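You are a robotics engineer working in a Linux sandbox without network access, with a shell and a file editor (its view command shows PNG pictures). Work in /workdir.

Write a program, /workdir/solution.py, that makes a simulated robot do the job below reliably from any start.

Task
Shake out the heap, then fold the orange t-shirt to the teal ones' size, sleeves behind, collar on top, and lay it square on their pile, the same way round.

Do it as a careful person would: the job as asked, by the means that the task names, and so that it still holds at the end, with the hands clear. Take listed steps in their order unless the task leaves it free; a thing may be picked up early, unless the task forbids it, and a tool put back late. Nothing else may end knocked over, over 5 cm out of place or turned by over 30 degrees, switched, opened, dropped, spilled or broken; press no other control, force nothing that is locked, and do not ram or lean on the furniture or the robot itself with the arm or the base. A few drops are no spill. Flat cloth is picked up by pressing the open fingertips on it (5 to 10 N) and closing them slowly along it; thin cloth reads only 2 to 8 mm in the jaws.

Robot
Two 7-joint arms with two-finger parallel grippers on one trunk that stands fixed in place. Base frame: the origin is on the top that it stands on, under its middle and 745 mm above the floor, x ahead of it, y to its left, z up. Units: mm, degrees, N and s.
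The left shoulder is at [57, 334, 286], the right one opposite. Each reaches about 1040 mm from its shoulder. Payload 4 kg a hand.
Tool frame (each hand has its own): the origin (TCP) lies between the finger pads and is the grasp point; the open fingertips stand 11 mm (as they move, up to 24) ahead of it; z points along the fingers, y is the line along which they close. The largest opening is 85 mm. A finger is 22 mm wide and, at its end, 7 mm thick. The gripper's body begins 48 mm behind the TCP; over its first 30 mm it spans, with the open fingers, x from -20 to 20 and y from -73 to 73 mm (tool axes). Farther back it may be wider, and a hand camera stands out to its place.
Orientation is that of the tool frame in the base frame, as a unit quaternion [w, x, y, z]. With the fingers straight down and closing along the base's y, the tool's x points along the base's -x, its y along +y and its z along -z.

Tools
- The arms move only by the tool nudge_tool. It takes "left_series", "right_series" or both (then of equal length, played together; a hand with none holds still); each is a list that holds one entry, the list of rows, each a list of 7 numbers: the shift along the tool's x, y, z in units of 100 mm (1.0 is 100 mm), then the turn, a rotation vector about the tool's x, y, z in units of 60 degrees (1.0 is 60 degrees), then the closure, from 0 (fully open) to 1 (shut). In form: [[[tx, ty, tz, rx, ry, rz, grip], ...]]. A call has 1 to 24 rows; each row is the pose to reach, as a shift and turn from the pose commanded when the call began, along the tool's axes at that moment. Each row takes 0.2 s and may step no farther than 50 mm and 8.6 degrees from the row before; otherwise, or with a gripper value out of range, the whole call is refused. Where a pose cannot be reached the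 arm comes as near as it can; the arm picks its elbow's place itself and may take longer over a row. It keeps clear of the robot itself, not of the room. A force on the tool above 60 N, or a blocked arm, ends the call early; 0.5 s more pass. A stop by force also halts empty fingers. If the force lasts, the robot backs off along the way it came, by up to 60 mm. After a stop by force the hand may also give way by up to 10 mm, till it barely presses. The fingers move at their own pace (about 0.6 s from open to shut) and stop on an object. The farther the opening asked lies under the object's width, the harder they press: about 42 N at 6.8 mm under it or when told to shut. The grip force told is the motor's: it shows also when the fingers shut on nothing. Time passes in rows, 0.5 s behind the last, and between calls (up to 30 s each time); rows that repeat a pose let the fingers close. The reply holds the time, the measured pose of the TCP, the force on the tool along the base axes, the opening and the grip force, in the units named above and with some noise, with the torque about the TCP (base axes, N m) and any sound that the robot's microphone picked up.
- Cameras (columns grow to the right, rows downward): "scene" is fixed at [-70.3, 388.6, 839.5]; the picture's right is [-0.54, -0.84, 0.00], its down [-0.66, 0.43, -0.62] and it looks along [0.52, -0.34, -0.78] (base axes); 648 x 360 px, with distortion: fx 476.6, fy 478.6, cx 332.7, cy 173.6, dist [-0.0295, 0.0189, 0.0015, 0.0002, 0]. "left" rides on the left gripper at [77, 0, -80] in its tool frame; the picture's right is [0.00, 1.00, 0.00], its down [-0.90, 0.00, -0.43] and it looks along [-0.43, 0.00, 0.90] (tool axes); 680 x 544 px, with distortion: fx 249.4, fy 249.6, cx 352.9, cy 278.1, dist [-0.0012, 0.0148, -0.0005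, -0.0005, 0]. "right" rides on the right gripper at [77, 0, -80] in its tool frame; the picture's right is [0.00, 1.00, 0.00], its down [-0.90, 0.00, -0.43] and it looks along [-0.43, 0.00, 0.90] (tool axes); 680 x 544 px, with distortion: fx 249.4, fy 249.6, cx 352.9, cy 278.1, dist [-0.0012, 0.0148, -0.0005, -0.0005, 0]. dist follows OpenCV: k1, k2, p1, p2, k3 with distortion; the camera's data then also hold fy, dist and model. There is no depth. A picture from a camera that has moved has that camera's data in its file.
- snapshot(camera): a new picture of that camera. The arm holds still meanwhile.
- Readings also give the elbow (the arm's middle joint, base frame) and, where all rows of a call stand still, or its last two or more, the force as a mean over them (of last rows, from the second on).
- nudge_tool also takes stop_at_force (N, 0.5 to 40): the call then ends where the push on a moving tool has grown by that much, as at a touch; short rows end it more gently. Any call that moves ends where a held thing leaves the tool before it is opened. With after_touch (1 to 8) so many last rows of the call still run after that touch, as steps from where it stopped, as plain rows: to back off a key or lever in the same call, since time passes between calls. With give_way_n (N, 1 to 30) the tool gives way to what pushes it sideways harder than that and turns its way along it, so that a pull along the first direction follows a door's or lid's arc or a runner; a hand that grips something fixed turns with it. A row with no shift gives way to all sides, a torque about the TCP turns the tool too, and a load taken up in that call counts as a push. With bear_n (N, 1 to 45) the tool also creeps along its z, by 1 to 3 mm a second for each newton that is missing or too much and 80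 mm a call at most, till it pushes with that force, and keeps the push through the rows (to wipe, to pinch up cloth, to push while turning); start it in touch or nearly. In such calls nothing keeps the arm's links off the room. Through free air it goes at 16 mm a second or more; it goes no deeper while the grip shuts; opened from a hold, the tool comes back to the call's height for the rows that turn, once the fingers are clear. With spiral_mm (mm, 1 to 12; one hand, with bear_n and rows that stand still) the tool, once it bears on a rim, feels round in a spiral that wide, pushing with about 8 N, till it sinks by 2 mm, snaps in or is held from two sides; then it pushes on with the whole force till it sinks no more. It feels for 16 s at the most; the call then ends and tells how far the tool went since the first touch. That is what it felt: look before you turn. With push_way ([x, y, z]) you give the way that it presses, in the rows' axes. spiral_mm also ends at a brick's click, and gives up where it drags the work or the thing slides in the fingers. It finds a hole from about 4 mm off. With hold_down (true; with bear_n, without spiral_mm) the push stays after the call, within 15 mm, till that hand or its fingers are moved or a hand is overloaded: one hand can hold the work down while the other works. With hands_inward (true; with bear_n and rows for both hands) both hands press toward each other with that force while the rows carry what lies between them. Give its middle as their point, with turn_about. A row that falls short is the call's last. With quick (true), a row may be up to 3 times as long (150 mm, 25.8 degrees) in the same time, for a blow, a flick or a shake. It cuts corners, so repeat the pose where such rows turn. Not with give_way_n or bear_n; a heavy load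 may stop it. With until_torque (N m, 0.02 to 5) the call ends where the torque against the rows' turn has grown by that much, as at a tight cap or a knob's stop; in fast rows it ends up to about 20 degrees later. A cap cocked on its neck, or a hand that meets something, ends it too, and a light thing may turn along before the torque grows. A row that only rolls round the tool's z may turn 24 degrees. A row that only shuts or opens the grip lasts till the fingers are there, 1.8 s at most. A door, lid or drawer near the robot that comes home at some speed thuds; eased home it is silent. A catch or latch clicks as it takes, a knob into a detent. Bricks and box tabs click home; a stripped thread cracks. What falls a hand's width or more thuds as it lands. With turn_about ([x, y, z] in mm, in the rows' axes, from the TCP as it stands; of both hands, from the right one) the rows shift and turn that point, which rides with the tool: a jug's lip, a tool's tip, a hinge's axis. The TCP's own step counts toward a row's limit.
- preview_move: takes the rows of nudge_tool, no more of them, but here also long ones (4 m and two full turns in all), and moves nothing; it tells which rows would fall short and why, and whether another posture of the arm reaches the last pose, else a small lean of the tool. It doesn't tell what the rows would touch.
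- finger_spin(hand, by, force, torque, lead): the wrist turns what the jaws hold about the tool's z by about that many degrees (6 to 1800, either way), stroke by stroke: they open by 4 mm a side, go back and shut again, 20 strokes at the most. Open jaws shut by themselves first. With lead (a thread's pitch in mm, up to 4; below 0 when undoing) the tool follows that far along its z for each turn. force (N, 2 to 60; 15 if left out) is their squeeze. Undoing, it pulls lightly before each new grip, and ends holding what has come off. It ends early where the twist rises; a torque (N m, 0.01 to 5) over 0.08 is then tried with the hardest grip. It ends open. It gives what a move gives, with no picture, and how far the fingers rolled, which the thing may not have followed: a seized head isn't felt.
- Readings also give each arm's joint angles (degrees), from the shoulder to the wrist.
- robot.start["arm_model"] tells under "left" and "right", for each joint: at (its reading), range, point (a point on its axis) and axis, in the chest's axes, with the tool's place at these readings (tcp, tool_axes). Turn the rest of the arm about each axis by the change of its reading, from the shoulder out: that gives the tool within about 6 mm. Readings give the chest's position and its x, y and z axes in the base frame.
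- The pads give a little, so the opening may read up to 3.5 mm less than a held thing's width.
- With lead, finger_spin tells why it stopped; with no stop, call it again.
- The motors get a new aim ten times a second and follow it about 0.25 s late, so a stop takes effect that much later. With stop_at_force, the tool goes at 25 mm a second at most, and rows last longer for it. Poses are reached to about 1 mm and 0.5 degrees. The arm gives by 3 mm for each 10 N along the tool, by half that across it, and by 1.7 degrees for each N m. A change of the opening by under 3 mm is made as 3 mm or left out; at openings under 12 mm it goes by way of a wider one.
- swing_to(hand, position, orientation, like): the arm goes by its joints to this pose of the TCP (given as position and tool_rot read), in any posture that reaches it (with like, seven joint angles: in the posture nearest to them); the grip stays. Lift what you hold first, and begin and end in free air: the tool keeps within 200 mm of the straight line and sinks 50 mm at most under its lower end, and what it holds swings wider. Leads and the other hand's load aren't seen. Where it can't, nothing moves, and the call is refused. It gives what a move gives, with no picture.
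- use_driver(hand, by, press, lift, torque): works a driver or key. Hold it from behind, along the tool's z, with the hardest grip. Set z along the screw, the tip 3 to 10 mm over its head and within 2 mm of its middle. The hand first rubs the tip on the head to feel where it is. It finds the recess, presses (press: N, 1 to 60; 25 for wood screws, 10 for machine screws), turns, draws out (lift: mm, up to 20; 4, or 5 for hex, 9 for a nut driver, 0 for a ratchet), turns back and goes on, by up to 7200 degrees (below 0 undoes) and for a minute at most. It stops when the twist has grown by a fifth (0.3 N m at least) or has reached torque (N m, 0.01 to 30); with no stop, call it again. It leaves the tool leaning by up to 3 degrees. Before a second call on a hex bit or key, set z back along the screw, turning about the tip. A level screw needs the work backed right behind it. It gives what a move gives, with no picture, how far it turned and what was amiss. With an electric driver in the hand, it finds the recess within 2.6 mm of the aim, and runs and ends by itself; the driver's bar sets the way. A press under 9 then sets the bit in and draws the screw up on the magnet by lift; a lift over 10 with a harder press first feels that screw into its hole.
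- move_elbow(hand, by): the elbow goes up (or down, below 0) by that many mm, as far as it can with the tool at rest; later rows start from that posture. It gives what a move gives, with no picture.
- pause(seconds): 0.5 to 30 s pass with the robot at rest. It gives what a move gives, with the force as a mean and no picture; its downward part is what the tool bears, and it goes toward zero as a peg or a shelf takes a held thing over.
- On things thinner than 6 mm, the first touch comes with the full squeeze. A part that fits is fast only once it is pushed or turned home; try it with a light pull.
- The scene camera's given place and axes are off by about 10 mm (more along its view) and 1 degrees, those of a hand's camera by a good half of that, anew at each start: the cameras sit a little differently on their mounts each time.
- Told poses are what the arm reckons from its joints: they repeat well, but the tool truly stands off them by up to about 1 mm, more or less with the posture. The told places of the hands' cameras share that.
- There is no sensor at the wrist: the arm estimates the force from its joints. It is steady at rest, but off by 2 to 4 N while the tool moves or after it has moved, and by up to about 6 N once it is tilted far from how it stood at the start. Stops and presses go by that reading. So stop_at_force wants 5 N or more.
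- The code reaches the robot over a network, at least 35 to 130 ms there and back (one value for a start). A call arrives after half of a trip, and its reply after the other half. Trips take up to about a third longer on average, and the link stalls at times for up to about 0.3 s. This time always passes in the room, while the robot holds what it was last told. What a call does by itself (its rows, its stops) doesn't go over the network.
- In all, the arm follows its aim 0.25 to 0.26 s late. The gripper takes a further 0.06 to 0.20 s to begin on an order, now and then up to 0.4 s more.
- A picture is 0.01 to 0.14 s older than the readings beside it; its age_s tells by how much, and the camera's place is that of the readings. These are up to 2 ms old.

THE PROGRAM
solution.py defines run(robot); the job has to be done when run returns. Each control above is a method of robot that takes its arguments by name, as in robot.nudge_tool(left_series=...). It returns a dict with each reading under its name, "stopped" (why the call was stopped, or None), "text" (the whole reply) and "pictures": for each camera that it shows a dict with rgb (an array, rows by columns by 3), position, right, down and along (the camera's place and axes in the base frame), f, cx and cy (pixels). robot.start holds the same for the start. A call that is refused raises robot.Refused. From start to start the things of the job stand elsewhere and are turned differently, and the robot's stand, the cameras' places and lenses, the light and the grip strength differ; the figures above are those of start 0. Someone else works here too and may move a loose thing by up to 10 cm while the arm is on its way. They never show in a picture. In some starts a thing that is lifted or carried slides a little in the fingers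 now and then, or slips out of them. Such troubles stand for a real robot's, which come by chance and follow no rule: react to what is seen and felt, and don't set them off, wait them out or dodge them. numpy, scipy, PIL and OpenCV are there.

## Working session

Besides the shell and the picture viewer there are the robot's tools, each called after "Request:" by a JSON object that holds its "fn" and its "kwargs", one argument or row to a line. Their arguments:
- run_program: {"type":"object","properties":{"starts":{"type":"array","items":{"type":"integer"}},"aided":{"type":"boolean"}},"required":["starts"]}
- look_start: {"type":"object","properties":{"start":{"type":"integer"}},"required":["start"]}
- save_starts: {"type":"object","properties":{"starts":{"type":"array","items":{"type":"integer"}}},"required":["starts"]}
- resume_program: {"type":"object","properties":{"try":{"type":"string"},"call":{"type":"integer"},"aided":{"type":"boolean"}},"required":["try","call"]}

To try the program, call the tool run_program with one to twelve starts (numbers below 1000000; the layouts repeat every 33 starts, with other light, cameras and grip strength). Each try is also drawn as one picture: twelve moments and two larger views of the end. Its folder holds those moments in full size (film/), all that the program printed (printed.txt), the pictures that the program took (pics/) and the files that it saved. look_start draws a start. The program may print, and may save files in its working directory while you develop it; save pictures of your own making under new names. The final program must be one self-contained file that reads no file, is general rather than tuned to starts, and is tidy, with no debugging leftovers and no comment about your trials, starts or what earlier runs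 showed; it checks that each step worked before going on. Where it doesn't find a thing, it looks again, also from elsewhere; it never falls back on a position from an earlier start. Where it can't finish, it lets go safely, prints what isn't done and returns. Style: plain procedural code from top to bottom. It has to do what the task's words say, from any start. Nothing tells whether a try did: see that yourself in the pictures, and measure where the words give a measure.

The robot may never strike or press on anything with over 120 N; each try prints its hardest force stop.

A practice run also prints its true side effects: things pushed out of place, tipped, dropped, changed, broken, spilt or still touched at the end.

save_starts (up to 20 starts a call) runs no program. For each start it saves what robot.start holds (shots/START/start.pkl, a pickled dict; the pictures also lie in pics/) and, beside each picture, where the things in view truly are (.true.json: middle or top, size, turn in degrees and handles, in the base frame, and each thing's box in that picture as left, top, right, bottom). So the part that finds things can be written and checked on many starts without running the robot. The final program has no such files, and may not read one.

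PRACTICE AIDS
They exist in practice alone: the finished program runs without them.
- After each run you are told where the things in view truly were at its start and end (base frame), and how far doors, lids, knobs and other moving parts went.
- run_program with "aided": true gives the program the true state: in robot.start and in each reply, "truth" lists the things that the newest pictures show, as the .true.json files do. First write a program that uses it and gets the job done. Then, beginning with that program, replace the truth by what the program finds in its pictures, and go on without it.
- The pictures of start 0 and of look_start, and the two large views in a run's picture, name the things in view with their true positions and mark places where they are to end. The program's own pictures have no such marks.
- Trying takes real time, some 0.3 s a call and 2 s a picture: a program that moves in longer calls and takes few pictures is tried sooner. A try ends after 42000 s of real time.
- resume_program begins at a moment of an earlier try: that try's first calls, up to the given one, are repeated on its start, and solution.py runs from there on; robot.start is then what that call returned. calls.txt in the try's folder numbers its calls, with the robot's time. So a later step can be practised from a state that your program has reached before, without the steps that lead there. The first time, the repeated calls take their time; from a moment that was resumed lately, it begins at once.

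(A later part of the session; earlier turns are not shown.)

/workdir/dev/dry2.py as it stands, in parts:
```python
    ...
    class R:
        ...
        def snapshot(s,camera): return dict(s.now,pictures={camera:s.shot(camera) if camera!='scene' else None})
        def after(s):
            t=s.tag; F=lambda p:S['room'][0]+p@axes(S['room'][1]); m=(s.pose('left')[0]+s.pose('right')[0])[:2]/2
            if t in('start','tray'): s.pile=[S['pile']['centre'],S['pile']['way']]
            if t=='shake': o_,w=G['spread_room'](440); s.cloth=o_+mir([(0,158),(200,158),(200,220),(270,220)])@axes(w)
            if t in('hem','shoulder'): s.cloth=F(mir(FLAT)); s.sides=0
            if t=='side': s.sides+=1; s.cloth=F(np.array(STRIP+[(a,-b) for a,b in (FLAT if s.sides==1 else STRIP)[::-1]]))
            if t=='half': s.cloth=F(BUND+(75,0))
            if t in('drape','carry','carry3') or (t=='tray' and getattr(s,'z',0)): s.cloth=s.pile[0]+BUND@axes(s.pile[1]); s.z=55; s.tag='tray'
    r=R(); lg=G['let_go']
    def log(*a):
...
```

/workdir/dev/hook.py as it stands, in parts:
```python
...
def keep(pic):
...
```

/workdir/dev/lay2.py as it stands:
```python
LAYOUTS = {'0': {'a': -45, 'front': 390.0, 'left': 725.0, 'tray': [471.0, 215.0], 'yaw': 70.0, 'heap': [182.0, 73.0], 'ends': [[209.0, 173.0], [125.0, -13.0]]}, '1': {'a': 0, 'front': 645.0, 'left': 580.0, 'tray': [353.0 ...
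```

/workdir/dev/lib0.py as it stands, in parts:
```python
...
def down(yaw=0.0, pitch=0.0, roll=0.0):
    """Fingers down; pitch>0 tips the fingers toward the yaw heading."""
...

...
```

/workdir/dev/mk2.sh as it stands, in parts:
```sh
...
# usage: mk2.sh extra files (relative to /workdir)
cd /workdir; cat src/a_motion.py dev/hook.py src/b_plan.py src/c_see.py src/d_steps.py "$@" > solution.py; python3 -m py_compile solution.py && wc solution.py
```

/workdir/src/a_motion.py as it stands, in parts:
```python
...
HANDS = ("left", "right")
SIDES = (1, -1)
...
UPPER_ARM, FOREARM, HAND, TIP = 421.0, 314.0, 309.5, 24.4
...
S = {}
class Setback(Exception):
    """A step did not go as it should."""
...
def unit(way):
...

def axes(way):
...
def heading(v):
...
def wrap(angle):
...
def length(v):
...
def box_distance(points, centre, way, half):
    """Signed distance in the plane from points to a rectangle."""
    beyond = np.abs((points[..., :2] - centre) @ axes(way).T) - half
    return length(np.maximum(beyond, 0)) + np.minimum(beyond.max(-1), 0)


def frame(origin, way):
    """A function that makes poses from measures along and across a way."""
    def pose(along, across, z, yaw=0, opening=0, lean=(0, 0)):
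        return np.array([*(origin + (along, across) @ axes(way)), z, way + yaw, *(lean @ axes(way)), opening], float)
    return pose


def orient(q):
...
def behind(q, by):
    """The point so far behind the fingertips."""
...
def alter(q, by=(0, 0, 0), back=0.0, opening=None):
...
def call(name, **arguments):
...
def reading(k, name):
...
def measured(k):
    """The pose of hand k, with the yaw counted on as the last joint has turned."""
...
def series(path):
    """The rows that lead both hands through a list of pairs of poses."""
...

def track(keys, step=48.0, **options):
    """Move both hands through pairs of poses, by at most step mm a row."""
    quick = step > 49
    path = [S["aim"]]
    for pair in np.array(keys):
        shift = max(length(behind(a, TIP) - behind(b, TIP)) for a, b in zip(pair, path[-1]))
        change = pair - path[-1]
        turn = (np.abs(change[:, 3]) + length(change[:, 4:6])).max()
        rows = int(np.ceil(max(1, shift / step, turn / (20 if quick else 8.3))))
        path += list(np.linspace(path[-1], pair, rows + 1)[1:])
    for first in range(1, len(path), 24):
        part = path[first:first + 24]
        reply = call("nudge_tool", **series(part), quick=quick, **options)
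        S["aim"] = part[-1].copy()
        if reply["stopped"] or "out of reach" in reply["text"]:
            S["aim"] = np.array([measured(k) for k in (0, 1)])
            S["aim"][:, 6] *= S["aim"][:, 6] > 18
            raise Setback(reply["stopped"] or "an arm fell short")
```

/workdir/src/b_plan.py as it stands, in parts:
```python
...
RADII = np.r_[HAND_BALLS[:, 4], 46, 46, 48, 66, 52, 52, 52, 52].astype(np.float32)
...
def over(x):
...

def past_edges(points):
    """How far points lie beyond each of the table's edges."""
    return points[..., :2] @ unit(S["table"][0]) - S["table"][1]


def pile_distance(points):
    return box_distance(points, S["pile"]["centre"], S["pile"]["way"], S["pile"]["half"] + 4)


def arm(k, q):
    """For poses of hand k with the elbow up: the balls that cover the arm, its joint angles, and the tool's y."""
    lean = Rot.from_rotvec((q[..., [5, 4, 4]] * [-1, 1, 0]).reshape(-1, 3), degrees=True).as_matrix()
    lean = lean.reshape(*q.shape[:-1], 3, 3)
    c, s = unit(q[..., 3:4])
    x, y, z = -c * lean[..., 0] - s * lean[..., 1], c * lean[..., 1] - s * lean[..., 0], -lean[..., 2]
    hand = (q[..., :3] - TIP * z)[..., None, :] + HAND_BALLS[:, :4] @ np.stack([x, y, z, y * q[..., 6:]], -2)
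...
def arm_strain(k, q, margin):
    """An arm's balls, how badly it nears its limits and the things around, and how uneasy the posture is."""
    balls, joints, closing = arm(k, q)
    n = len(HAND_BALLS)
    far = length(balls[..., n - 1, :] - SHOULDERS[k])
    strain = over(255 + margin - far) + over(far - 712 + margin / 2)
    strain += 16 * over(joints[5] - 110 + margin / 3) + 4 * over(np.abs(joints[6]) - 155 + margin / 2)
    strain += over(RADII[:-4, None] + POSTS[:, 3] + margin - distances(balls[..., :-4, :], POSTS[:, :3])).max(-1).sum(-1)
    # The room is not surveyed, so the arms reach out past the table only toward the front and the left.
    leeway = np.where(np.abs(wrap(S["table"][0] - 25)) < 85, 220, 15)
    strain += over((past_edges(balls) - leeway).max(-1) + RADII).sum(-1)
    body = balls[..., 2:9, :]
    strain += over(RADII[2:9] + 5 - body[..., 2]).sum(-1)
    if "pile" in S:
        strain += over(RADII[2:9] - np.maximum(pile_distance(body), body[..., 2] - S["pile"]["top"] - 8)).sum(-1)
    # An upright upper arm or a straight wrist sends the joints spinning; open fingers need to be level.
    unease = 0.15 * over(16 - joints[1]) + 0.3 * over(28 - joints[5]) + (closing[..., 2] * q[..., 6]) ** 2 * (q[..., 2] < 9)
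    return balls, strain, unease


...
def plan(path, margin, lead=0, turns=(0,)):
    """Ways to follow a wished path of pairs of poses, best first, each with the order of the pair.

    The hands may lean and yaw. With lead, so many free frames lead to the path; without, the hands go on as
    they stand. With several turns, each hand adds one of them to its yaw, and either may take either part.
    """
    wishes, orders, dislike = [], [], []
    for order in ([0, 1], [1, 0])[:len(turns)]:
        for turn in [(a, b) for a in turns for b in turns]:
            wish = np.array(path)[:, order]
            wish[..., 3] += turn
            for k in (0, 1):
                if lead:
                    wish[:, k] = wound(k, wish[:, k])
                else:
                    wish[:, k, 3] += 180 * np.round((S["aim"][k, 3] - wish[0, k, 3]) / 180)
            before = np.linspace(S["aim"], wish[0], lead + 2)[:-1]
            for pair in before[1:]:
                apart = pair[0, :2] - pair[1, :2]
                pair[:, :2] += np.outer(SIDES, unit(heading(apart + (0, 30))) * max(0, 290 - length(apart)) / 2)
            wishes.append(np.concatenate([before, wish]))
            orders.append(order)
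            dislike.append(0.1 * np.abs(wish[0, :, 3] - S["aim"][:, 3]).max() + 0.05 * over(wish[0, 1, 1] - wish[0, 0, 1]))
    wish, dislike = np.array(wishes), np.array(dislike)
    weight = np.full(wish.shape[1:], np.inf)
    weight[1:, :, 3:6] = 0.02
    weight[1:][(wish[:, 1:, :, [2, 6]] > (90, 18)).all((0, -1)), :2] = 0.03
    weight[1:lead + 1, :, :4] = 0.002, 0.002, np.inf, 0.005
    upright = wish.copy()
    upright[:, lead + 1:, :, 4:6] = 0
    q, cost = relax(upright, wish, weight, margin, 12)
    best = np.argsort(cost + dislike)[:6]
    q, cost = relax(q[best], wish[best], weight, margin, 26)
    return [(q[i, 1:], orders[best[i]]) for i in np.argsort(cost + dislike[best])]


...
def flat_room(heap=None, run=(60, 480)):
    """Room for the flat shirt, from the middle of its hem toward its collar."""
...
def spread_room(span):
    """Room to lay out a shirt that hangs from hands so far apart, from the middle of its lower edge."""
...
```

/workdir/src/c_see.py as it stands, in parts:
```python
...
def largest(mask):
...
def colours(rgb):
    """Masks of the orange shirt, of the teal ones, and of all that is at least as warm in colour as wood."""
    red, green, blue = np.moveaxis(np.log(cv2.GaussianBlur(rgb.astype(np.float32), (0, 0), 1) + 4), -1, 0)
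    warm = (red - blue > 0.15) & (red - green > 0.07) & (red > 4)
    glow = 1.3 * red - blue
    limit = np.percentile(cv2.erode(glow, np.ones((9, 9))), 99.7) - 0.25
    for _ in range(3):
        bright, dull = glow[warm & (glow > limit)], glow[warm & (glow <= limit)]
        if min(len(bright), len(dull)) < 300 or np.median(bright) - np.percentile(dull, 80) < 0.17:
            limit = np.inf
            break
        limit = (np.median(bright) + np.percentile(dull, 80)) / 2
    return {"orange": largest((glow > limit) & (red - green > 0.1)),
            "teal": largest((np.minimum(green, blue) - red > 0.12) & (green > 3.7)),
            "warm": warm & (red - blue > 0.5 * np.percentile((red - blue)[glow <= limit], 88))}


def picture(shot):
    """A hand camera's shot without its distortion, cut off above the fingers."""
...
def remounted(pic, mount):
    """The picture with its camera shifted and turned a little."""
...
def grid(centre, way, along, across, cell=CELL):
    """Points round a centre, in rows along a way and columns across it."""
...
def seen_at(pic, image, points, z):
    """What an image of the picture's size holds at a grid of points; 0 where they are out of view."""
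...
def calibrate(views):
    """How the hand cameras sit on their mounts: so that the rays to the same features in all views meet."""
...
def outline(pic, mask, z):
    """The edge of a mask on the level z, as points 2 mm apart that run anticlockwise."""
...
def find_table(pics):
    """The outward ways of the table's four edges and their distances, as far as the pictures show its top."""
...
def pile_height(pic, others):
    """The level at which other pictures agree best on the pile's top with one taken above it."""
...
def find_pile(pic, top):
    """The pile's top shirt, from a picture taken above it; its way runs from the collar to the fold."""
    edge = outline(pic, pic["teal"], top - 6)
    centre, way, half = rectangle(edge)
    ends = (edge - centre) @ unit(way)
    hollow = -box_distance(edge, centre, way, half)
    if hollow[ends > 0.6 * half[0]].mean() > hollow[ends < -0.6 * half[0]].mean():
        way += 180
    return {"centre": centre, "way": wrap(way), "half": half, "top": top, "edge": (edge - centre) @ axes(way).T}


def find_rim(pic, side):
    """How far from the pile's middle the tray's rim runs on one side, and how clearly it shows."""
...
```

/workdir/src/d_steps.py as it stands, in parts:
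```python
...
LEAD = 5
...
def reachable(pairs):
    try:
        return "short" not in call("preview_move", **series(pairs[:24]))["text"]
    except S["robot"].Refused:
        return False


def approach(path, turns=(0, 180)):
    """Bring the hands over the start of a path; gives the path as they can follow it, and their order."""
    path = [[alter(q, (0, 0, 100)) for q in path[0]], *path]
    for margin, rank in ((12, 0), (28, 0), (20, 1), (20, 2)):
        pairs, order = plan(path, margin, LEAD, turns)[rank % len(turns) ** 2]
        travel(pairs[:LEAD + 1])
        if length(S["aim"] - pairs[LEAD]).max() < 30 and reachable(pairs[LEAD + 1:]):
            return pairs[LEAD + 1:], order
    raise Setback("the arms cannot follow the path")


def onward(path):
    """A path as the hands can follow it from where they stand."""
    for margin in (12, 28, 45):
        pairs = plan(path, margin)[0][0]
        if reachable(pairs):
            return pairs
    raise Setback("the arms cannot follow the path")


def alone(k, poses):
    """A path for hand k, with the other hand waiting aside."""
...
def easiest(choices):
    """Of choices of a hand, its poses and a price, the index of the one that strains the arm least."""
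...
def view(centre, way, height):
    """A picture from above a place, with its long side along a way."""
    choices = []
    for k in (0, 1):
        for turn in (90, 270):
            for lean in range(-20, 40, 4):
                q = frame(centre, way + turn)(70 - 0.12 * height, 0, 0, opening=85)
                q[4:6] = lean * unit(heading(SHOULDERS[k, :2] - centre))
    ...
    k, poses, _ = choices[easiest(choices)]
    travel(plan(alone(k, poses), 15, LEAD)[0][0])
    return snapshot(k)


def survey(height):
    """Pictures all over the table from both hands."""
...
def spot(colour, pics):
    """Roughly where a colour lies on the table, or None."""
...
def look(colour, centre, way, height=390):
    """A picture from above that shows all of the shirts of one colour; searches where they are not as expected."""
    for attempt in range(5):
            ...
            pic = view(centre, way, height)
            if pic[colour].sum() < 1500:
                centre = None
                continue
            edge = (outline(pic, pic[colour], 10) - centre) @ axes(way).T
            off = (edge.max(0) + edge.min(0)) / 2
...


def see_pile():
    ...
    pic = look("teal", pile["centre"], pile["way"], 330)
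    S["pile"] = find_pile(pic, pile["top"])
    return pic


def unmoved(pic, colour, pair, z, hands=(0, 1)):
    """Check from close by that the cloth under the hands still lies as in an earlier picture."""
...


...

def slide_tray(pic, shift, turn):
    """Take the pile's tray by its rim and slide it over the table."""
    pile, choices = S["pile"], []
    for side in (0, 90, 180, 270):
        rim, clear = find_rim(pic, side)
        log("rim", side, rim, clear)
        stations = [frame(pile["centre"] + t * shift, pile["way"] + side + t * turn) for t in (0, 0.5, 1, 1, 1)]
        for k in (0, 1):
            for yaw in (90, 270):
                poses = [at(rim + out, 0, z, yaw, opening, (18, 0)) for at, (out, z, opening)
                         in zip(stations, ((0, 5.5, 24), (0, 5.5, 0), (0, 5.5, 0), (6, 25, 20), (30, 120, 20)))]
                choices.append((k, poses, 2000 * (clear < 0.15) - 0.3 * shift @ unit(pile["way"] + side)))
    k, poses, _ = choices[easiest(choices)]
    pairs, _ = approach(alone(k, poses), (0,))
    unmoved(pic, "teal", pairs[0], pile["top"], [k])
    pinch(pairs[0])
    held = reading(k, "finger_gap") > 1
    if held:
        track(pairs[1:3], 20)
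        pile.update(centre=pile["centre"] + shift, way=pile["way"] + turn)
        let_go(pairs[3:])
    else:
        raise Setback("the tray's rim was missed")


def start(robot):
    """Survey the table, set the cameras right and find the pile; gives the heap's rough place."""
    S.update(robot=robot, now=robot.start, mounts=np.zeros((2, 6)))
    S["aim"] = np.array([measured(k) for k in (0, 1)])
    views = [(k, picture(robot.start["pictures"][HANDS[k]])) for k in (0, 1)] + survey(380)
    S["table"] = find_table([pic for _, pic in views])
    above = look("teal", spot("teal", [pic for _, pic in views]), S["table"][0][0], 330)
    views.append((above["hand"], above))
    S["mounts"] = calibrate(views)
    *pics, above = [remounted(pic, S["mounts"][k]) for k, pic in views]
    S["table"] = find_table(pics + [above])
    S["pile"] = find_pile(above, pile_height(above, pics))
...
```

```bash
cd /workdir && python3 - <<'EOF'
def sub(f,pairs):
    s=open(f).read()
    for a,b in pairs:
        assert a in s,(f,a[:50]); s=s.replace(a,b)
    open(f,'w').write(s)
s=open('src/a_motion.py').read()
s=s[:s.index('def track')]+'''def subdivide(keys, step):
    """Pairs of poses that lead from the hands' aims through some keys, at most step mm apart."""
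    path = [S["aim"]]
    for pair in np.array(keys):
        shift = max(length(behind(a, TIP) - behind(b, TIP)) for a, b in zip(pair, path[-1]))
        change = pair - path[-1]
        turn = (np.abs(change[:, 3]) + length(change[:, 4:6])).max()
        rows = int(np.ceil(max(1, shift / step, turn / (20 if step > 49 else 8.3))))
        path += list(np.linspace(path[-1], pair, rows + 1)[1:])
    return np.array(path[1:])


def links(k, joints):
    """The places of an arm's joints and of its TCP, the joints' axes, and the tool's turn."""
    model = S["model"][HANDS[k]]
    points, shafts = np.array([*model["point"], model["tcp"]]) + S["now"]["chest position"], np.array(model["axis"], float)
    turn = Rot.from_matrix(np.transpose(model["tool_axes"]))
    for i, angle in enumerate(joints - model["at"]):
        bend = Rot.from_rotvec(shafts[i] * angle, degrees=True)
        points[i:], shafts[i:], turn = bend.apply(points[i:] - points[i]) + points[i], bend.apply(shafts[i:]), bend * turn
    return points, shafts, turn


def elbows_clear(keys):
    """Whether the elbows keep within bounds on the way, given that the joints always move as little as they can."""
    for k in (0, 1):
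        joints, out = reading(k, "joint angles"), []
        for q in np.repeat(subdivide(keys, 48)[:, k], 2, axis=0):
            points, shafts, turn = links(k, joints)
            miss = np.r_[(behind(q, TIP) - points[7]) / 1000, (orient(q) * turn.inv()).as_rotvec()]
            rates = np.vstack([np.cross(shafts, points[7] - points[:7]).T / 1000, shafts.T])
            joints = joints + np.degrees(np.linalg.lstsq(rates, miss, rcond=0.003)[0])
            out.append(out_of_bounds(points[3]))
        if max(out) > max(-52, out[0] + 5):
            return False
    return True


def track(keys, step=48.0, **options):
    """Move both hands through pairs of poses, by at most step mm a row."""
    if not elbows_clear(keys):
        raise Setback("an elbow would swing out too far")
    path = subdivide(keys, step)
    for first in range(0, len(path), 24):
        part = path[first:first + 24]
        reply = call("nudge_tool", **series(part), quick=step > 49, **options)
        S["aim"] = part[-1]
        if reply["stopped"] or "out of reach" in reply["text"]:
            S["aim"] = np.array([measured(k) for k in (0, 1)])
            S["aim"][:, 6] *= S["aim"][:, 6] > 18
            raise Setback(reply["stopped"] or "an arm fell short")
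'''
s=s.replace('''def frame(origin, way):''','''def past_edges(points):
    """How far points lie beyond each of the table's edges."""
    return points[..., :2] @ unit(S["table"][0]) - S["table"][1]


def out_of_bounds(points):
    """The room is not surveyed, so the arms reach out past the table only toward the front and the left."""
    return (past_edges(points) - np.where(np.abs(wrap(S["table"][0] - 25)) < 85, 220, 15)).max(-1)


def local(points, origin, way):
    return (points - origin) @ axes(way).T


def frame(origin, way):''').replace('np.abs((points[..., :2] - centre) @ axes(way).T) - half','np.abs(local(points[..., :2], centre, way)) - half')
open('src/a_motion.py','w').write(s)
sub('src/b_plan.py',[('''def past_edges(points):
    """How far points lie beyond each of the table's edges."""
    return points[..., :2] @ unit(S["table"][0]) - S["table"][1]


''',''),('''    # The room is not surveyed, so the arms reach out past the table only toward the front and the left.
    leeway = np.where(np.abs(wrap(S["table"][0] - 25)) < 85, 220, 15)
    strain += over((past_edges(balls) - leeway).max(-1) + RADII).sum(-1)
''','''    strain += over(out_of_bounds(balls[..., :-3, :]) + RADII[:-3] + margin - 12).sum(-1)
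'''),('''    # An upright upper arm or a straight wrist sends the joints spinning; open fingers need to be level.
    unease = 0.15 * over(16 - joints[1]) + 0.3 * over(28 - joints[5]) + (closing[..., 2] * q[..., 6]) ** 2 * (q[..., 2] < 9)
''','''    # An upright upper arm or a hand that leans out of the arm's plane swivels the elbow; pinching fingers need to be level.
    unease = 0.15 * over(16 - joints[1]) + 6 * margin * np.sin(np.radians(joints[4:6])).prod(0) ** 2
    unease += 6 * (closing[..., 2] * q[..., 6]) ** 2 * ((q[..., 2] < 70) & (q[..., 6] > 38))
''')])
sub('src/c_see.py',[('''    return {"orange": largest((glow > limit) & (red - green > 0.1)),
''','''    if limit < np.inf and (np.median((red - blue)[glow > limit]) < 0.88 or np.median((red - blue)[warm & (glow <= limit)]) < 0.36):
        limit = np.inf
    return {"orange": largest((glow > limit) & (red - green > 0.1)),
'''),('(edge - centre) @ axes(way).T}','local(edge, centre, way)}')])
open('src/c_see.py','a').write('''

# ---------------------------------------------------------------- the shirt's outline

def area(edge):
    return cv2.contourArea(edge.astype(np.float32))


def extreme(edge, way, slack=1.5):
    """The middle of the part of an outline that reaches farthest in a way."""
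    reach = edge @ unit(way)
    return edge[reach > reach.max() - slack].mean(0)


def end_at(points, across, end=1):
    """How far an outline, given along and across, reaches toward its far (1) or near (-1) end at some places across."""
    off = np.abs(points[:, 1] - np.array(across)[..., None])
    return np.where(off < off.min(-1, keepdims=True) + 2, end * points[:, 0], -np.inf).max(-1)


def side_at(points, along, side):
    """How far an outline reaches to its left (1) or right (-1) at some places along."""
    return end_at(points[:, ::-1], along, side)


def find_collar(points):
    """The middle between the two peaks that a collar makes in the far end of an outline, and how marked they are."""
    across = np.arange(-50, 51, 2.0)
    ends = np.maximum(end_at(points, across[:, None] + [-72, -52, 0, 52, 72]), points[:, 0].max() - 45)
    score = ndimage.gaussian_filter1d(ends @ [-0.35, 0.85, -1, 0.85, -0.35], 2)
    return np.array([ends[score.argmax(), [1, 3]].mean(), across[score.argmax()]]), score.max()


def find_axis(edge, way, sides=SIDES, half=0):
    """Of a shirt at full length: the hem's middle, the way and distance to the collar, and how clearly that shows.

    The middle is taken to lie half in from the given sides.
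    """
    hem = edge.mean(0)
    for _ in range(3):
        points = local(edge, hem, way)
        waist = 80 - np.median(end_at(points, np.arange(-40, 41, 10), -1))
        across = np.mean([s * (np.median(side_at(points, waist + np.arange(-30, 31, 10), s)) - half) for s in sides])
        collar, clear = find_collar(points - (waist, across))
        hem, way = hem + (waist, across) @ axes(way) - 80 * unit(way + heading(collar)), way + heading(collar)
    return hem, way, length(collar) + 80, clear


def find_band(edge, way):
    """Of a shirt with its sides folded in: its middle, way and length, and its half widths from the near end on."""
    centre = edge.mean(0)
    for _ in range(4):
        points = local(edge, centre, way)
        near, far = points[:, 0].min(), points[:, 0].max()
        along = np.linspace(near + 38, far - 38, 9)
        halves = np.array([side_at(points, along, s) for s in SIDES])
        slope, off = np.polyfit(along - along.mean(), (halves[0] - halves[1]) / 2, 1)
        centre, way = centre + (along.mean(), off) @ axes(way), way + np.degrees(np.arctan(slope))
    return centre, way, far - near, halves
''')
d=open('src/d_steps.py').read()
d=d.replace('''        return "short" not in call(''','''        return elbows_clear(pairs) and "short" not in call(''')
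d=d.replace('if pic[colour].sum() < 1500:','if pic[colour].sum() < 1500 or area(outline(pic, pic[colour], 10)) > 220000:').replace('(outline(pic, pic[colour], 10) - centre) @ axes(way).T','local(outline(pic, pic[colour], 10), centre, way)')
i=d.index('def unmoved'); j=d.index('def slide_tray')
d=d[:i]+'''def see_shirt(height=390, z=5):
    """Look at the orange shirt, where and as it is expected to lie, and note its outline on the level z."""
    shirt = S["shirt"]
    pic = look("orange", shirt["centre"], shirt["way"], height)
    edge = outline(pic, pic["orange"], z)
    if pile_distance(edge.mean(0)) < 0:
        z += S["pile"]["top"]
        edge = outline(pic, pic["orange"], z)
    shirt.update(pic=pic, edge=edge, centre=edge.mean(0), z=z)


def check_unmoved(k, pic, colour, z):
    """Check from close by that the cloth under a hand still lies as in an earlier picture."""
    near, points = snapshot(k), grid(S["aim"][k, :2], 0, 70, 70)
    then, now, *shown = (seen_at(p, np.uint8(p[name]), points, z) > 0 for name in (colour, "shown") for p in (pic, near))
    if ndimage.binary_erosion((then != now) & shown[0] & shown[1], iterations=3).sum() > 200:
        raise Setback(f"the {colour} cloth has moved")


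def check_held(hands=(0, 1)):
    if min(reading(k, "finger_gap") for k in hands) < 1.0:
        raise Setback("a hand has caught nothing")


def pinch(opened, shut):
    """Set the open fingertips down and close them slowly; rows that also stir the hand keep their pace."""
    steps = int(np.ceil(opened[:, 6].min() / 14))
    keys = [[alter(q, back=by) for q in opened] for by in (14, 0, -0.3)]
    for i in range(1, steps + 2):
        pair = opened + min(1, i / steps) * (shut - opened) * [1, 1, 0, 0, 0, 0, 1]
        keys.append([alter(q, orient(q).apply([0.8 * (-1) ** i, 0, 0])) for q in pair])
    track(keys)


def let_go(pairs):
    """Open the fingers where they stand, then draw off through some pairs of poses."""
    track([[alter(q, (0, 0, up), opening=gone[6]) for q, gone in zip(S["aim"], pairs[0])] for up in (1.5, 3)])
    track(pairs)


'''+d[j:]
i=d.index('def slide_tray')
d=d[:i]+'''def slide_tray(pic, shift, turn):
    """Take the pile's tray by its rim, found in a picture from above, and slide it over the table."""
    pile, choices = S["pile"], []
    stations = (0, 0, 5.5, 24), (0, 0, 5.5, 0), (0.5, 0, 5.5, 0), (1, 0, 5.5, 0), (1, 6, 25, 20), (1, 30, 120, 20)
    for side in (0, 90, 180, 270):
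        rim, clear = find_rim(pic, side)
        for k, yaw in ((0, 90), (0, 270), (1, 90), (1, 270)):
            poses = [frame(pile["centre"] + t * shift, pile["way"] + side + t * turn)(rim + out, 0, z, yaw, opening, (18, 0))
                     for t, out, z, opening in stations]
            choices.append((k, poses, 2000 * (clear < 0.25) - 0.3 * shift @ unit(pile["way"] + side)))
    k, poses, _ = choices[easiest(choices)]
    pairs = approach(alone(k, poses), (0,))
    check_unmoved(k, pic, "teal", pile["top"])
    pinch(*pairs[:2])
    check_held([k])
    track(pairs[2:4], 20)
    pile.update(centre=pile["centre"] + shift, way=pile["way"] + turn)
    let_go(pairs[4:])


def get_bearings(robot):
    """Survey the table, set the cameras right, and find the pile and the heap."""
    S.clear()
    S.update(robot=robot, now=robot.start, model=robot.start["arm_model"], mounts=np.zeros((2, 6)))
    S.update(aim=np.array([measured(k) for k in (0, 1)]), table=(90.0 * np.arange(4), np.array([600, 450, 200, 450])))
    views = [(k, picture(robot.start["pictures"][HANDS[k]])) for k in (0, 1)] + survey(380)
    S["table"] = find_table([pic for _, pic in views])
    above = look("teal", spot("teal", [pic for _, pic in views]), S["table"][0][0], 330)
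    views.append((above["hand"], above))
    S["mounts"] = calibrate(views)
    *pics, above = [remounted(pic, S["mounts"][k]) for k, pic in views]
    S["table"] = find_table(pics + [above])
    S["pile"] = dict(find_pile(above, pile_height(above, pics)), pic=above)
    S["shirt"] = {"centre": spot("orange", pics), "way": S["table"][0][0]}
    see_shirt(330, 10)
'''
d=d.replace('gives the path as they can follow it, and their order.','gives the path as they can follow it.').replace('pairs, order = plan(path, margin, LEAD, turns)','pairs = plan(path, margin, LEAD, turns)').replace('return pairs[LEAD + 1:], order','return pairs[LEAD + 1:]').replace('plan(path, margin)[0][0]','plan(path, margin)[0]').replace('LEAD)[0][0])','LEAD)[0])')
d=d.replace('''    S["pile"] = find_pile(pic, pile["top"])
    return pic
''','''    pile.update(find_pile(pic, pile["top"]), pic=pic)
''')
open('src/d_steps.py','w').write(d)
sub('src/b_plan.py',[('best first, each with the order of the pair.','best first.'),('wishes, orders, dislike = [], [], []','wishes, dislike = [], []'),('            orders.append(order)\n',''),('return [(q[i, 1:], orders[best[i]]) for i in np.argsort(cost + dislike[best])]','return q[np.argsort(cost + dislike[best]), 1:]')])
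EOF
cat > src/e_cloth.py <<'EOF'


# ---------------------------------------------------------------- handling the shirt

def both(at, rows, opening=0):
    """Mirrored pairs of poses, closing along the way, from rows of along, across, z and the wrists' lean along."""
    return [[at(along, s * across, z, 90, opening, (lean, 0)) for s in SIDES] for along, across, z, lean in rows]


def leaving(pair, away):
    """Pairs of poses in which the open hands stroke off from a pair, each by its shift, and rise."""
    return [[alter(q, np.add(by, (0, 0, up)), opening=30) for q, by in zip(pair, away)] for up in (0, 110)]


def shift(way, along, across=0, up=4):
    return [*((along, across) @ axes(way)), up]


def take(path):
    """Pinch the shirt from the first pair of a path to the second; gives the rest as the hands can follow it."""
    pairs = approach(path)
    for k in (0, 1):
        check_unmoved(k, S["shirt"]["pic"], "orange", S["shirt"]["z"])
    pinch(*pairs[:2])
    check_held()
    return pairs[2:]


def lay(pairs, halt=0):
    """Carry what is pinched along a path, with a halt after so many pairs, and leave it by the last two."""
    if halt:
        track(pairs[:halt])
        check_held()
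    track(pairs[halt:-2])
    let_go(pairs[-2:])


def set_down():
    """After a setback: lower what still hangs from the hands onto the free part of the table, let go and rise."""
    try:
        if any(q[6] == 0 and q[2] > 130 and reading(k, "finger_gap") > 1 for k, q in enumerate(S["aim"])):
            half = min(length(S["aim"][0, :2] - S["aim"][1, :2]) / 2, 120)
            track(onward(both(frame(*S["room"]), [(130, half, S["aim"][:, 2].max(), 0), (320, half, 60, 0)])))
    except Setback as trouble:
        print(f"Could not lower the shirt: {trouble}.")
    try:
        let_go([[alter(q, back=np.clip(150 - q[2], 5, 120), opening=max(q[6], 30)) for q in S["aim"]]])
    except Setback as trouble:
        print(f"Could not draw back: {trouble}.")


def far_ends():
    """The two ends of the shirt to shake it by, the left one first: of a spread shirt, its sleeves."""
    edge, way = S["shirt"]["edge"], S["shirt"]["way"]
    if is_spread():
        return np.array([extreme(edge, way + s * 72, 12) for s in SIDES])
    across = max(S["table"][0][0] + np.arange(25, 205), key=lambda a: np.ptp(edge @ unit(a)))
    for _ in range(5):
        ends = np.array([extreme(edge, across + turn, 22) for turn in (0, 180)])
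        across = heading(ends[0] - ends[1])
    return ends


def shake_out():
    """Lift the shirt by two far ends, draw them apart, shake it, and lay it down with its lower edge near the robot."""
    ends, air = far_ends(), frame(np.array([390, 0]), S["room"][1] / 2)
    heap, half = frame(ends.mean(0), wrap(heading(ends[0] - ends[1]) - 90)), length(ends[0] - ends[1]) / 2 - 11
    widest = 2.38 * S["pile"]["half"][1]
    path = [[heap(0, s * half, 1, 90, opening, (0, s * 15)) for s in SIDES] for opening in (45, 0)]
    half = min(half + 20, widest - 10)
    pairs = take(path + both(heap, [(0, half, 130, 0)]) + both(air, [(0, half, 370, 0), (0, widest, 350, 0)]))
    track(pairs[:2])
    try:
        track(pairs[2:], 10, stop_at_force=6)
        half = widest
    except Setback:
        half = length(S["aim"][0, :2] - S["aim"][1, :2]) / 2 - 12
    check_held()
    low, high = onward(both(air, [(0, half - 4, 320, 0), (0, half - 8, 430, 0)]))
    track([low] + [high, high, low, low] * 3, 140)
    check_held()
    hem, way = spread_room(2 * half)
    near = min(half, 190)
    path = both(frame(hem, way), [(-50, half, 305, 0), (5, half, 272, 0), (75, half - 5, 225, 0), (195, near, 120, 0), (260, near, 55, 0)])
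    S["shirt"].update(centre=hem + 130 * unit(way), way=way)
    lay(onward(path + leaving(path[-1], [shift(way, 10, s * 12, 10) for s in SIDES])), 1)


def is_spread():
    return area(S["shirt"]["edge"]) > 1.8 * area(S["pile"]["edge"])


def lay_flat():
    """Lift the shirt by the corners of its hem and draw it toward the robot onto the table, so that it lies face down."""
    edge, way = S["shirt"]["edge"], S["shirt"]["way"]
    for _ in range(2):
        corners = np.array([extreme(edge, way + s * 135) for s in SIDES])
        way += wrap(heading(corners[0] - corners[1]) - 90 - way)
    now, half = frame(corners.mean(0), way), length(corners[0] - corners[1]) / 2 - 14
    hem, way = S["room"]
    path = both(now, [(12, half, -1, 0)], 45) + both(now, [(12, half, -1, 0), (30, half, 70, 0)])
    path += both(frame(hem, way), [(330, half, 400, 0), (470, half, 445, 0), (415, half, 417, 0), (350, half, 373, 0),
                                   (185, half, 190, 0), (48, half, 42, -10), (8, half, 15, -25)])
    pairs = take(path + leaving(path[-1], [shift(way, -25, s * 5) for s in SIDES]))
    S["shirt"].update(centre=hem + 207 * unit(way), way=way)
    lay(pairs, 3)


def full_length(sides=SIDES):
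    """The hem's middle, the way, the length and the outline of a shirt that shows its collar at the far end."""
    hem, way, tall, collar = find_axis(S["shirt"]["edge"], S["shirt"]["way"], sides, S["pile"]["half"][1] - 3)
    if tall < 3.5 * S["pile"]["half"][0] or collar < 6:
        raise Setback("the shirt does not lie at full length")
    return hem, way, tall, local(S["shirt"]["edge"], hem, way)


def is_flat():
    _, _, tall, points = full_length()
    halves = np.array([side_at(points, [70, 110, 150, 190, tall - 90], s) for s in SIDES]) / S["pile"]["half"][1]
    return halves.min() > 1.48 and halves.mean(0).min() > 1.6


def fold_side(side):
    """Fold one side over the back, one hand at the hem and one at the sleeve; the left side comes first."""
    hem, way, tall, points = full_length(SIDES if side > 0 else [1])
    at, half = frame(hem, way), S["pile"]["half"][1]
    corner = extreme(points[points[:, 0] < 120], side * 135)
    cuff = extreme(points[points[:, 0] > tall / 2], side * V["dir"], 8)
    paths = []
    for along, crease in ((corner[0] + 16, half - 9), (cuff[0], half + 8)):
        grip = side_at(points, along, side) - 26
        swing_radius = max(grip - crease, 8)
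        drag = V["drag"]
        arc = [at(along, side * (grip + drag - swing_radius * (1 - np.cos(t))), max(0.85 * swing_radius * np.sin(t), 18 - 2 * side),
                  lean=(0, -side * V["lean"] * t / np.pi)) for t in np.radians([35, 75, 120, 180])]
        paths.append([at(along, side * (grip + 20), -1, opening=40), at(along, side * (grip + drag), -1)] + arc)
    path = list(np.swapaxes(paths, 0, 1))
    pairs = take(path + leaving(path[-1], [shift(way, 0, -side * 35), shift(way, 0, -side * V["sweep"][0], V["sweep"][1])]))
    S["shirt"].update(centre=hem + (tall / 2, -50 * (side > 0)) @ axes(way), way=way)
    lay(pairs)


def is_side_folded(side):
    _, _, tall, points = full_length([1])
    off = side_at(points, np.linspace(40, tall - 45, 12), side) - S["pile"]["half"][1]
    return off.min() > -24 and off.max() < 18


def fold_in_half():
    """Fold the collar end over toward the hem, so that the collar comes on top."""
    centre, way, tall, halves = find_band(S["shirt"]["edge"], S["shirt"]["way"])
    if tall < 3.4 * S["pile"]["half"][0]:
        raise Setback("the shirt does not lie at full length")
    at, across = frame(centre, way), (halves[:, -1] - 17) * SIDES
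    grips = end_at(local(S["shirt"]["edge"], centre, way), across) - 15
    crease = tall / 2 - 2 * S["pile"]["half"][0] - 14
    path = [[at(a, b, 0, 90, opening) for a, b in zip(grips, across)] for opening in (45, 0)]
    for t in np.radians([30, 65, 100, 140, 180]):
        path.append([at(crease + r * np.cos(t), b, max(0.85 * r * np.sin(t), 24), 90, 0, (-30 * t / np.pi, 0))
                     for r, b in zip(grips - crease, across)])
    pairs = take(path + leaving(path[-1], [shift(way, -20)] * 2))
    S["shirt"].update(centre=centre + (crease - 115) * unit(way), way=way)
    lay(pairs)


def is_folded():
    _, _, tall, halves = find_band(S["shirt"]["edge"], S["shirt"]["way"])
    along, across = 2 * S["pile"]["half"]
    return -18 < tall - along < 42 and -22 < np.median(halves.sum(0)) - across and halves.sum(0).max() - across < 32


def lay_on_pile():
    """Lift the folded shirt by its fold and draw it onto the pile, collar end first."""
    centre, way, tall, halves = find_band(S["shirt"]["edge"], S["shirt"]["way"])
    see_pile()
    pile = S["pile"]
    now, then = frame(centre, way), frame(pile["centre"], way + wrap(pile["way"] - way))
    grip, half, top, end = tall / 2 - V["bite"][0], halves[:, -1].mean() - 20, pile["top"] + 7, pile["half"][0] - 24
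    clear = top + tall - 28
    path = both(now, [(grip, half, 3, 0)], V["bite"][1]) + both(now, [(grip, half, 3, 0), (grip - 15, half, 90, 0), (grip - 110, half, clear + 35, 0)])
    path += both(then, [(end - 250, half, clear + 28, 0), (end - 200, half, clear, 0), (end - 135, half, clear - 45, 10),
                        (end - 35, half, top + 48, 25), (end, half, top + 14, 30)])
    pairs = take(path + leaving(path[-1], [shift(pile["way"], 25)] * 2))
    S["shirt"].update(centre=pile["centre"], way=pile["way"])
    lay(pairs, 3)


def is_on_pile():
    centre, way, tall, halves = find_band(S["shirt"]["edge"], S["shirt"]["way"])
    pile, signs = S["pile"], np.array([(1, 1), (1, -1), (-1, 1), (-1, -1)])
    corners = local(centre + signs * (tall / 2, halves.mean()) @ axes(way), pile["centre"], pile["way"])
    return is_folded() and np.abs(corners - signs * (pile["half"] + 3)).max() < 19
EOF
cat > dev/e7.py <<'EOF'

def report(tag):
    sh = S["shirt"]; keep(sh["pic"]); t = S["truth"]["orange"]; out = [tag, "open", t["lies_open"], "top", t["top_z"]]
    if tag in ("flat", "left", "right"):
        hem, way, tall, c = find_axis(sh["edge"], sh["way"], SIDES if tag == "flat" else [1], S["pile"]["half"][1] - 3); p = local(sh["edge"], hem, way)
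        out += ["tall %.0f collar %.0f" % (tall, c), "neck", local(np.array(t["neck"][:2]), hem, way)[1].round()] + [side_at(p, np.linspace(40, tall - 45, 5), s).round().tolist() for s in SIDES]
    if tag in ("half", "pile", "back"):
        c, way, tall, h = find_band(sh["edge"], sh["way"]); out += ["tall %.0f" % tall, h.sum(0)[::2].round().tolist()]
    if tag in ("pile", "back"):
        p = S["truth"]["folded"]; out += ["off", local(c, S["pile"]["centre"], S["pile"]["way"]).round().tolist(), round(wrap(way - S["pile"]["way"]), 1), "true", local(np.array(t["corners"] + [t["neck"]])[:, :2], p["centre"][:2], p["yaw"] - 90).round().tolist()]
    log("REP", *out)

def achieve(tag, step, is_done, tries, *view):
    for _ in range(tries):
        log("STEP", tag)
        try: step()
        except Setback as trouble:
            log("SETBACK", trouble); set_down()
        see_shirt(*view); report(tag)
        try:
            if is_done(): return
        except Setback: pass
        log("REP notdone")

def run(robot):
    global V
    get_bearings(robot); report("heap")
    c = np.array(S["truth"]["linen"]["centre"][:2]); hc = np.array(S["truth"]["orange"]["centre"][:2])
    i = min(LAYOUTS, key=lambda i: min(length(c - LAYOUTS[i]["tray"]), length(hc - LAYOUTS[i]["heap"])))
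    V = VARS.get(int(i), VARS[0]); log("REP", i, list(V.values()))
    hem, way, (centre, pway, price) = flat_room(S["shirt"]["centre"])
    by, turn = centre - S["pile"]["centre"], pway - S["pile"]["way"]
    if price:
        slide_tray(S["pile"]["pic"], by, turn); see_pile()
    S["room"] = hem, way
    achieve("shake", shake_out, is_spread, 2)
    achieve("flat", lay_flat, is_flat, 2)
    achieve("left", lambda: fold_side(1), lambda: is_side_folded(1), 1, 340, 7)
    achieve("right", lambda: fold_side(-1), lambda: is_side_folded(-1), 1, 330, 8)
    achieve("half", fold_in_half, is_folded, 2, 300, 15)
    achieve("pile", lay_on_pile, is_on_pile, 1, 300, 18)
    if price:
        log("STEP tray")
        slide_tray(S["shirt"]["pic"], -by, -turn); S["shirt"].update(centre=S["pile"]["centre"], way=S["pile"]["way"])
        see_shirt(300, 18); report("back")

def mk(drag, lean, dir, sweep, bite): return dict(drag=drag, lean=lean, dir=dir, sweep=sweep, bite=bite)
VARS = {0: mk(0, 0, 90, (40, 4), (14, 50)), 2: mk(20, 0, 90, (60, -6), (18, 60)), 5: mk(0, 20, 105, (60, -6), (14, 50)), 15: mk(20, 20, 90, (40, 4), (10, 45)),
        17: mk(0, 0, 105, (40, 4), (18, 60)), 32: mk(20, 0, 105, (60, -6), (14, 50)), 8: mk(0, 20, 90, (60, -6), (10, 45)), 10: mk(20, 20, 75, (60, -6), (14, 50)),
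        13: mk(0, 0, 75, (60, -6), (18, 60)), 18: mk(20, 0, 90, (10, 15), (14, 50)), 20: mk(0, 0, 90, (60, -6), (10, 45)), 21: mk(0, 20, 90, (10, 15), (14, 50))}
EOF
sed -i 's#src/d_steps.py#src/d_steps.py src/e_cloth.py#' dev/mk2.sh
python3 - <<'EOF'
s=open('/workdir/dev/dry2.py').read()
s=s.replace("if t in('hem','shoulder')","if t=='flat'").replace("if t=='side':","if t in('left','right'):").replace("t in('drape','carry','carry3')","t=='pile'")
open('/workdir/dev/dry2.py','w').write(s)
EOF
cat >> dev/hook.py <<'EOF'
_ec=elbows_clear
def elbows_clear(keys):
    ok=_ec(keys)
    if not ok: log("ELBOW",np.round(np.array(keys)[-1]).tolist())
    return ok
EOF
dev/mk2.sh dev/lay2.py dev/e7.py; python3 -c "
import pickle; print([k for k in pickle.load(open('/workdir/shots/1/start.pkl','rb')) if 'chest' in k])"; OMP_NUM_THREADS=1 python3 dev/dry2.py -v 0 | cut -c1-200
```

```text
 1121  8072 59709 solution.py
['chest position', 'chest axes']
REP heap open 0 top 0
REP 0 [0, 0, 90, (40, 4), (14, 50)]
STEP shake
REP shake open 0 top 0
STEP flat
REP flat open 0 top 0 tall 413 collar 22 neck -250.0 [158.0, 158.0, 158.0, 199.0, 143.0] [157.0, 158.0, 158.0, 197.0, 143.0]
STEP left
REP left open 0 top 0 tall 411 collar 23 neck -247.0 [91.0, 91.0, 91.0, 91.0, 92.0] [153.0, 154.0, 154.0, 196.0, 140.0]
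STEP right
REP right open 0 top 0 tall 410 collar 24 neck -246.0 [91.0, 91.0, 91.0, 92.0, 92.0] [81.0, 83.0, 85.0, 88.0, 90.0]
STEP half
REP half open 0 top 0 tall 218 [179.0, 180.0, 180.0, 180.0, 179.0]
STEP pile
REP pile open 0 top 0 tall 224 [184.0, 184.0, 184.0, 185.0, 185.0] off [-0.0, -0.0] 0.3 true [[-369.0, -363.0], [-369.0, -363.0], [-369.0, -363.0], [-369.0, -363.0], [-369.0, -363.0]]
STEP tray
REP back open 0 top 0 tall 224 [185.0, 184.0, 184.0, 185.0, 184.0] off [0.0, 0.0] 0.0 true [[-369.0, -363.0], [-369.0, -363.0], [-369.0, -363.0], [-369.0, -363.0], [-369.0, -363.0]]
0 cpu 25 t 146 start[3,0,0,19,8] shake[0,0,0,15,37] flat[0,0,0,21,19] left[1,0,0,25,8] right[127,0,0,29,14] half[0,0,0,26,17] pile[0,0,0,21,24] tray[0,0,0,8,20]
```

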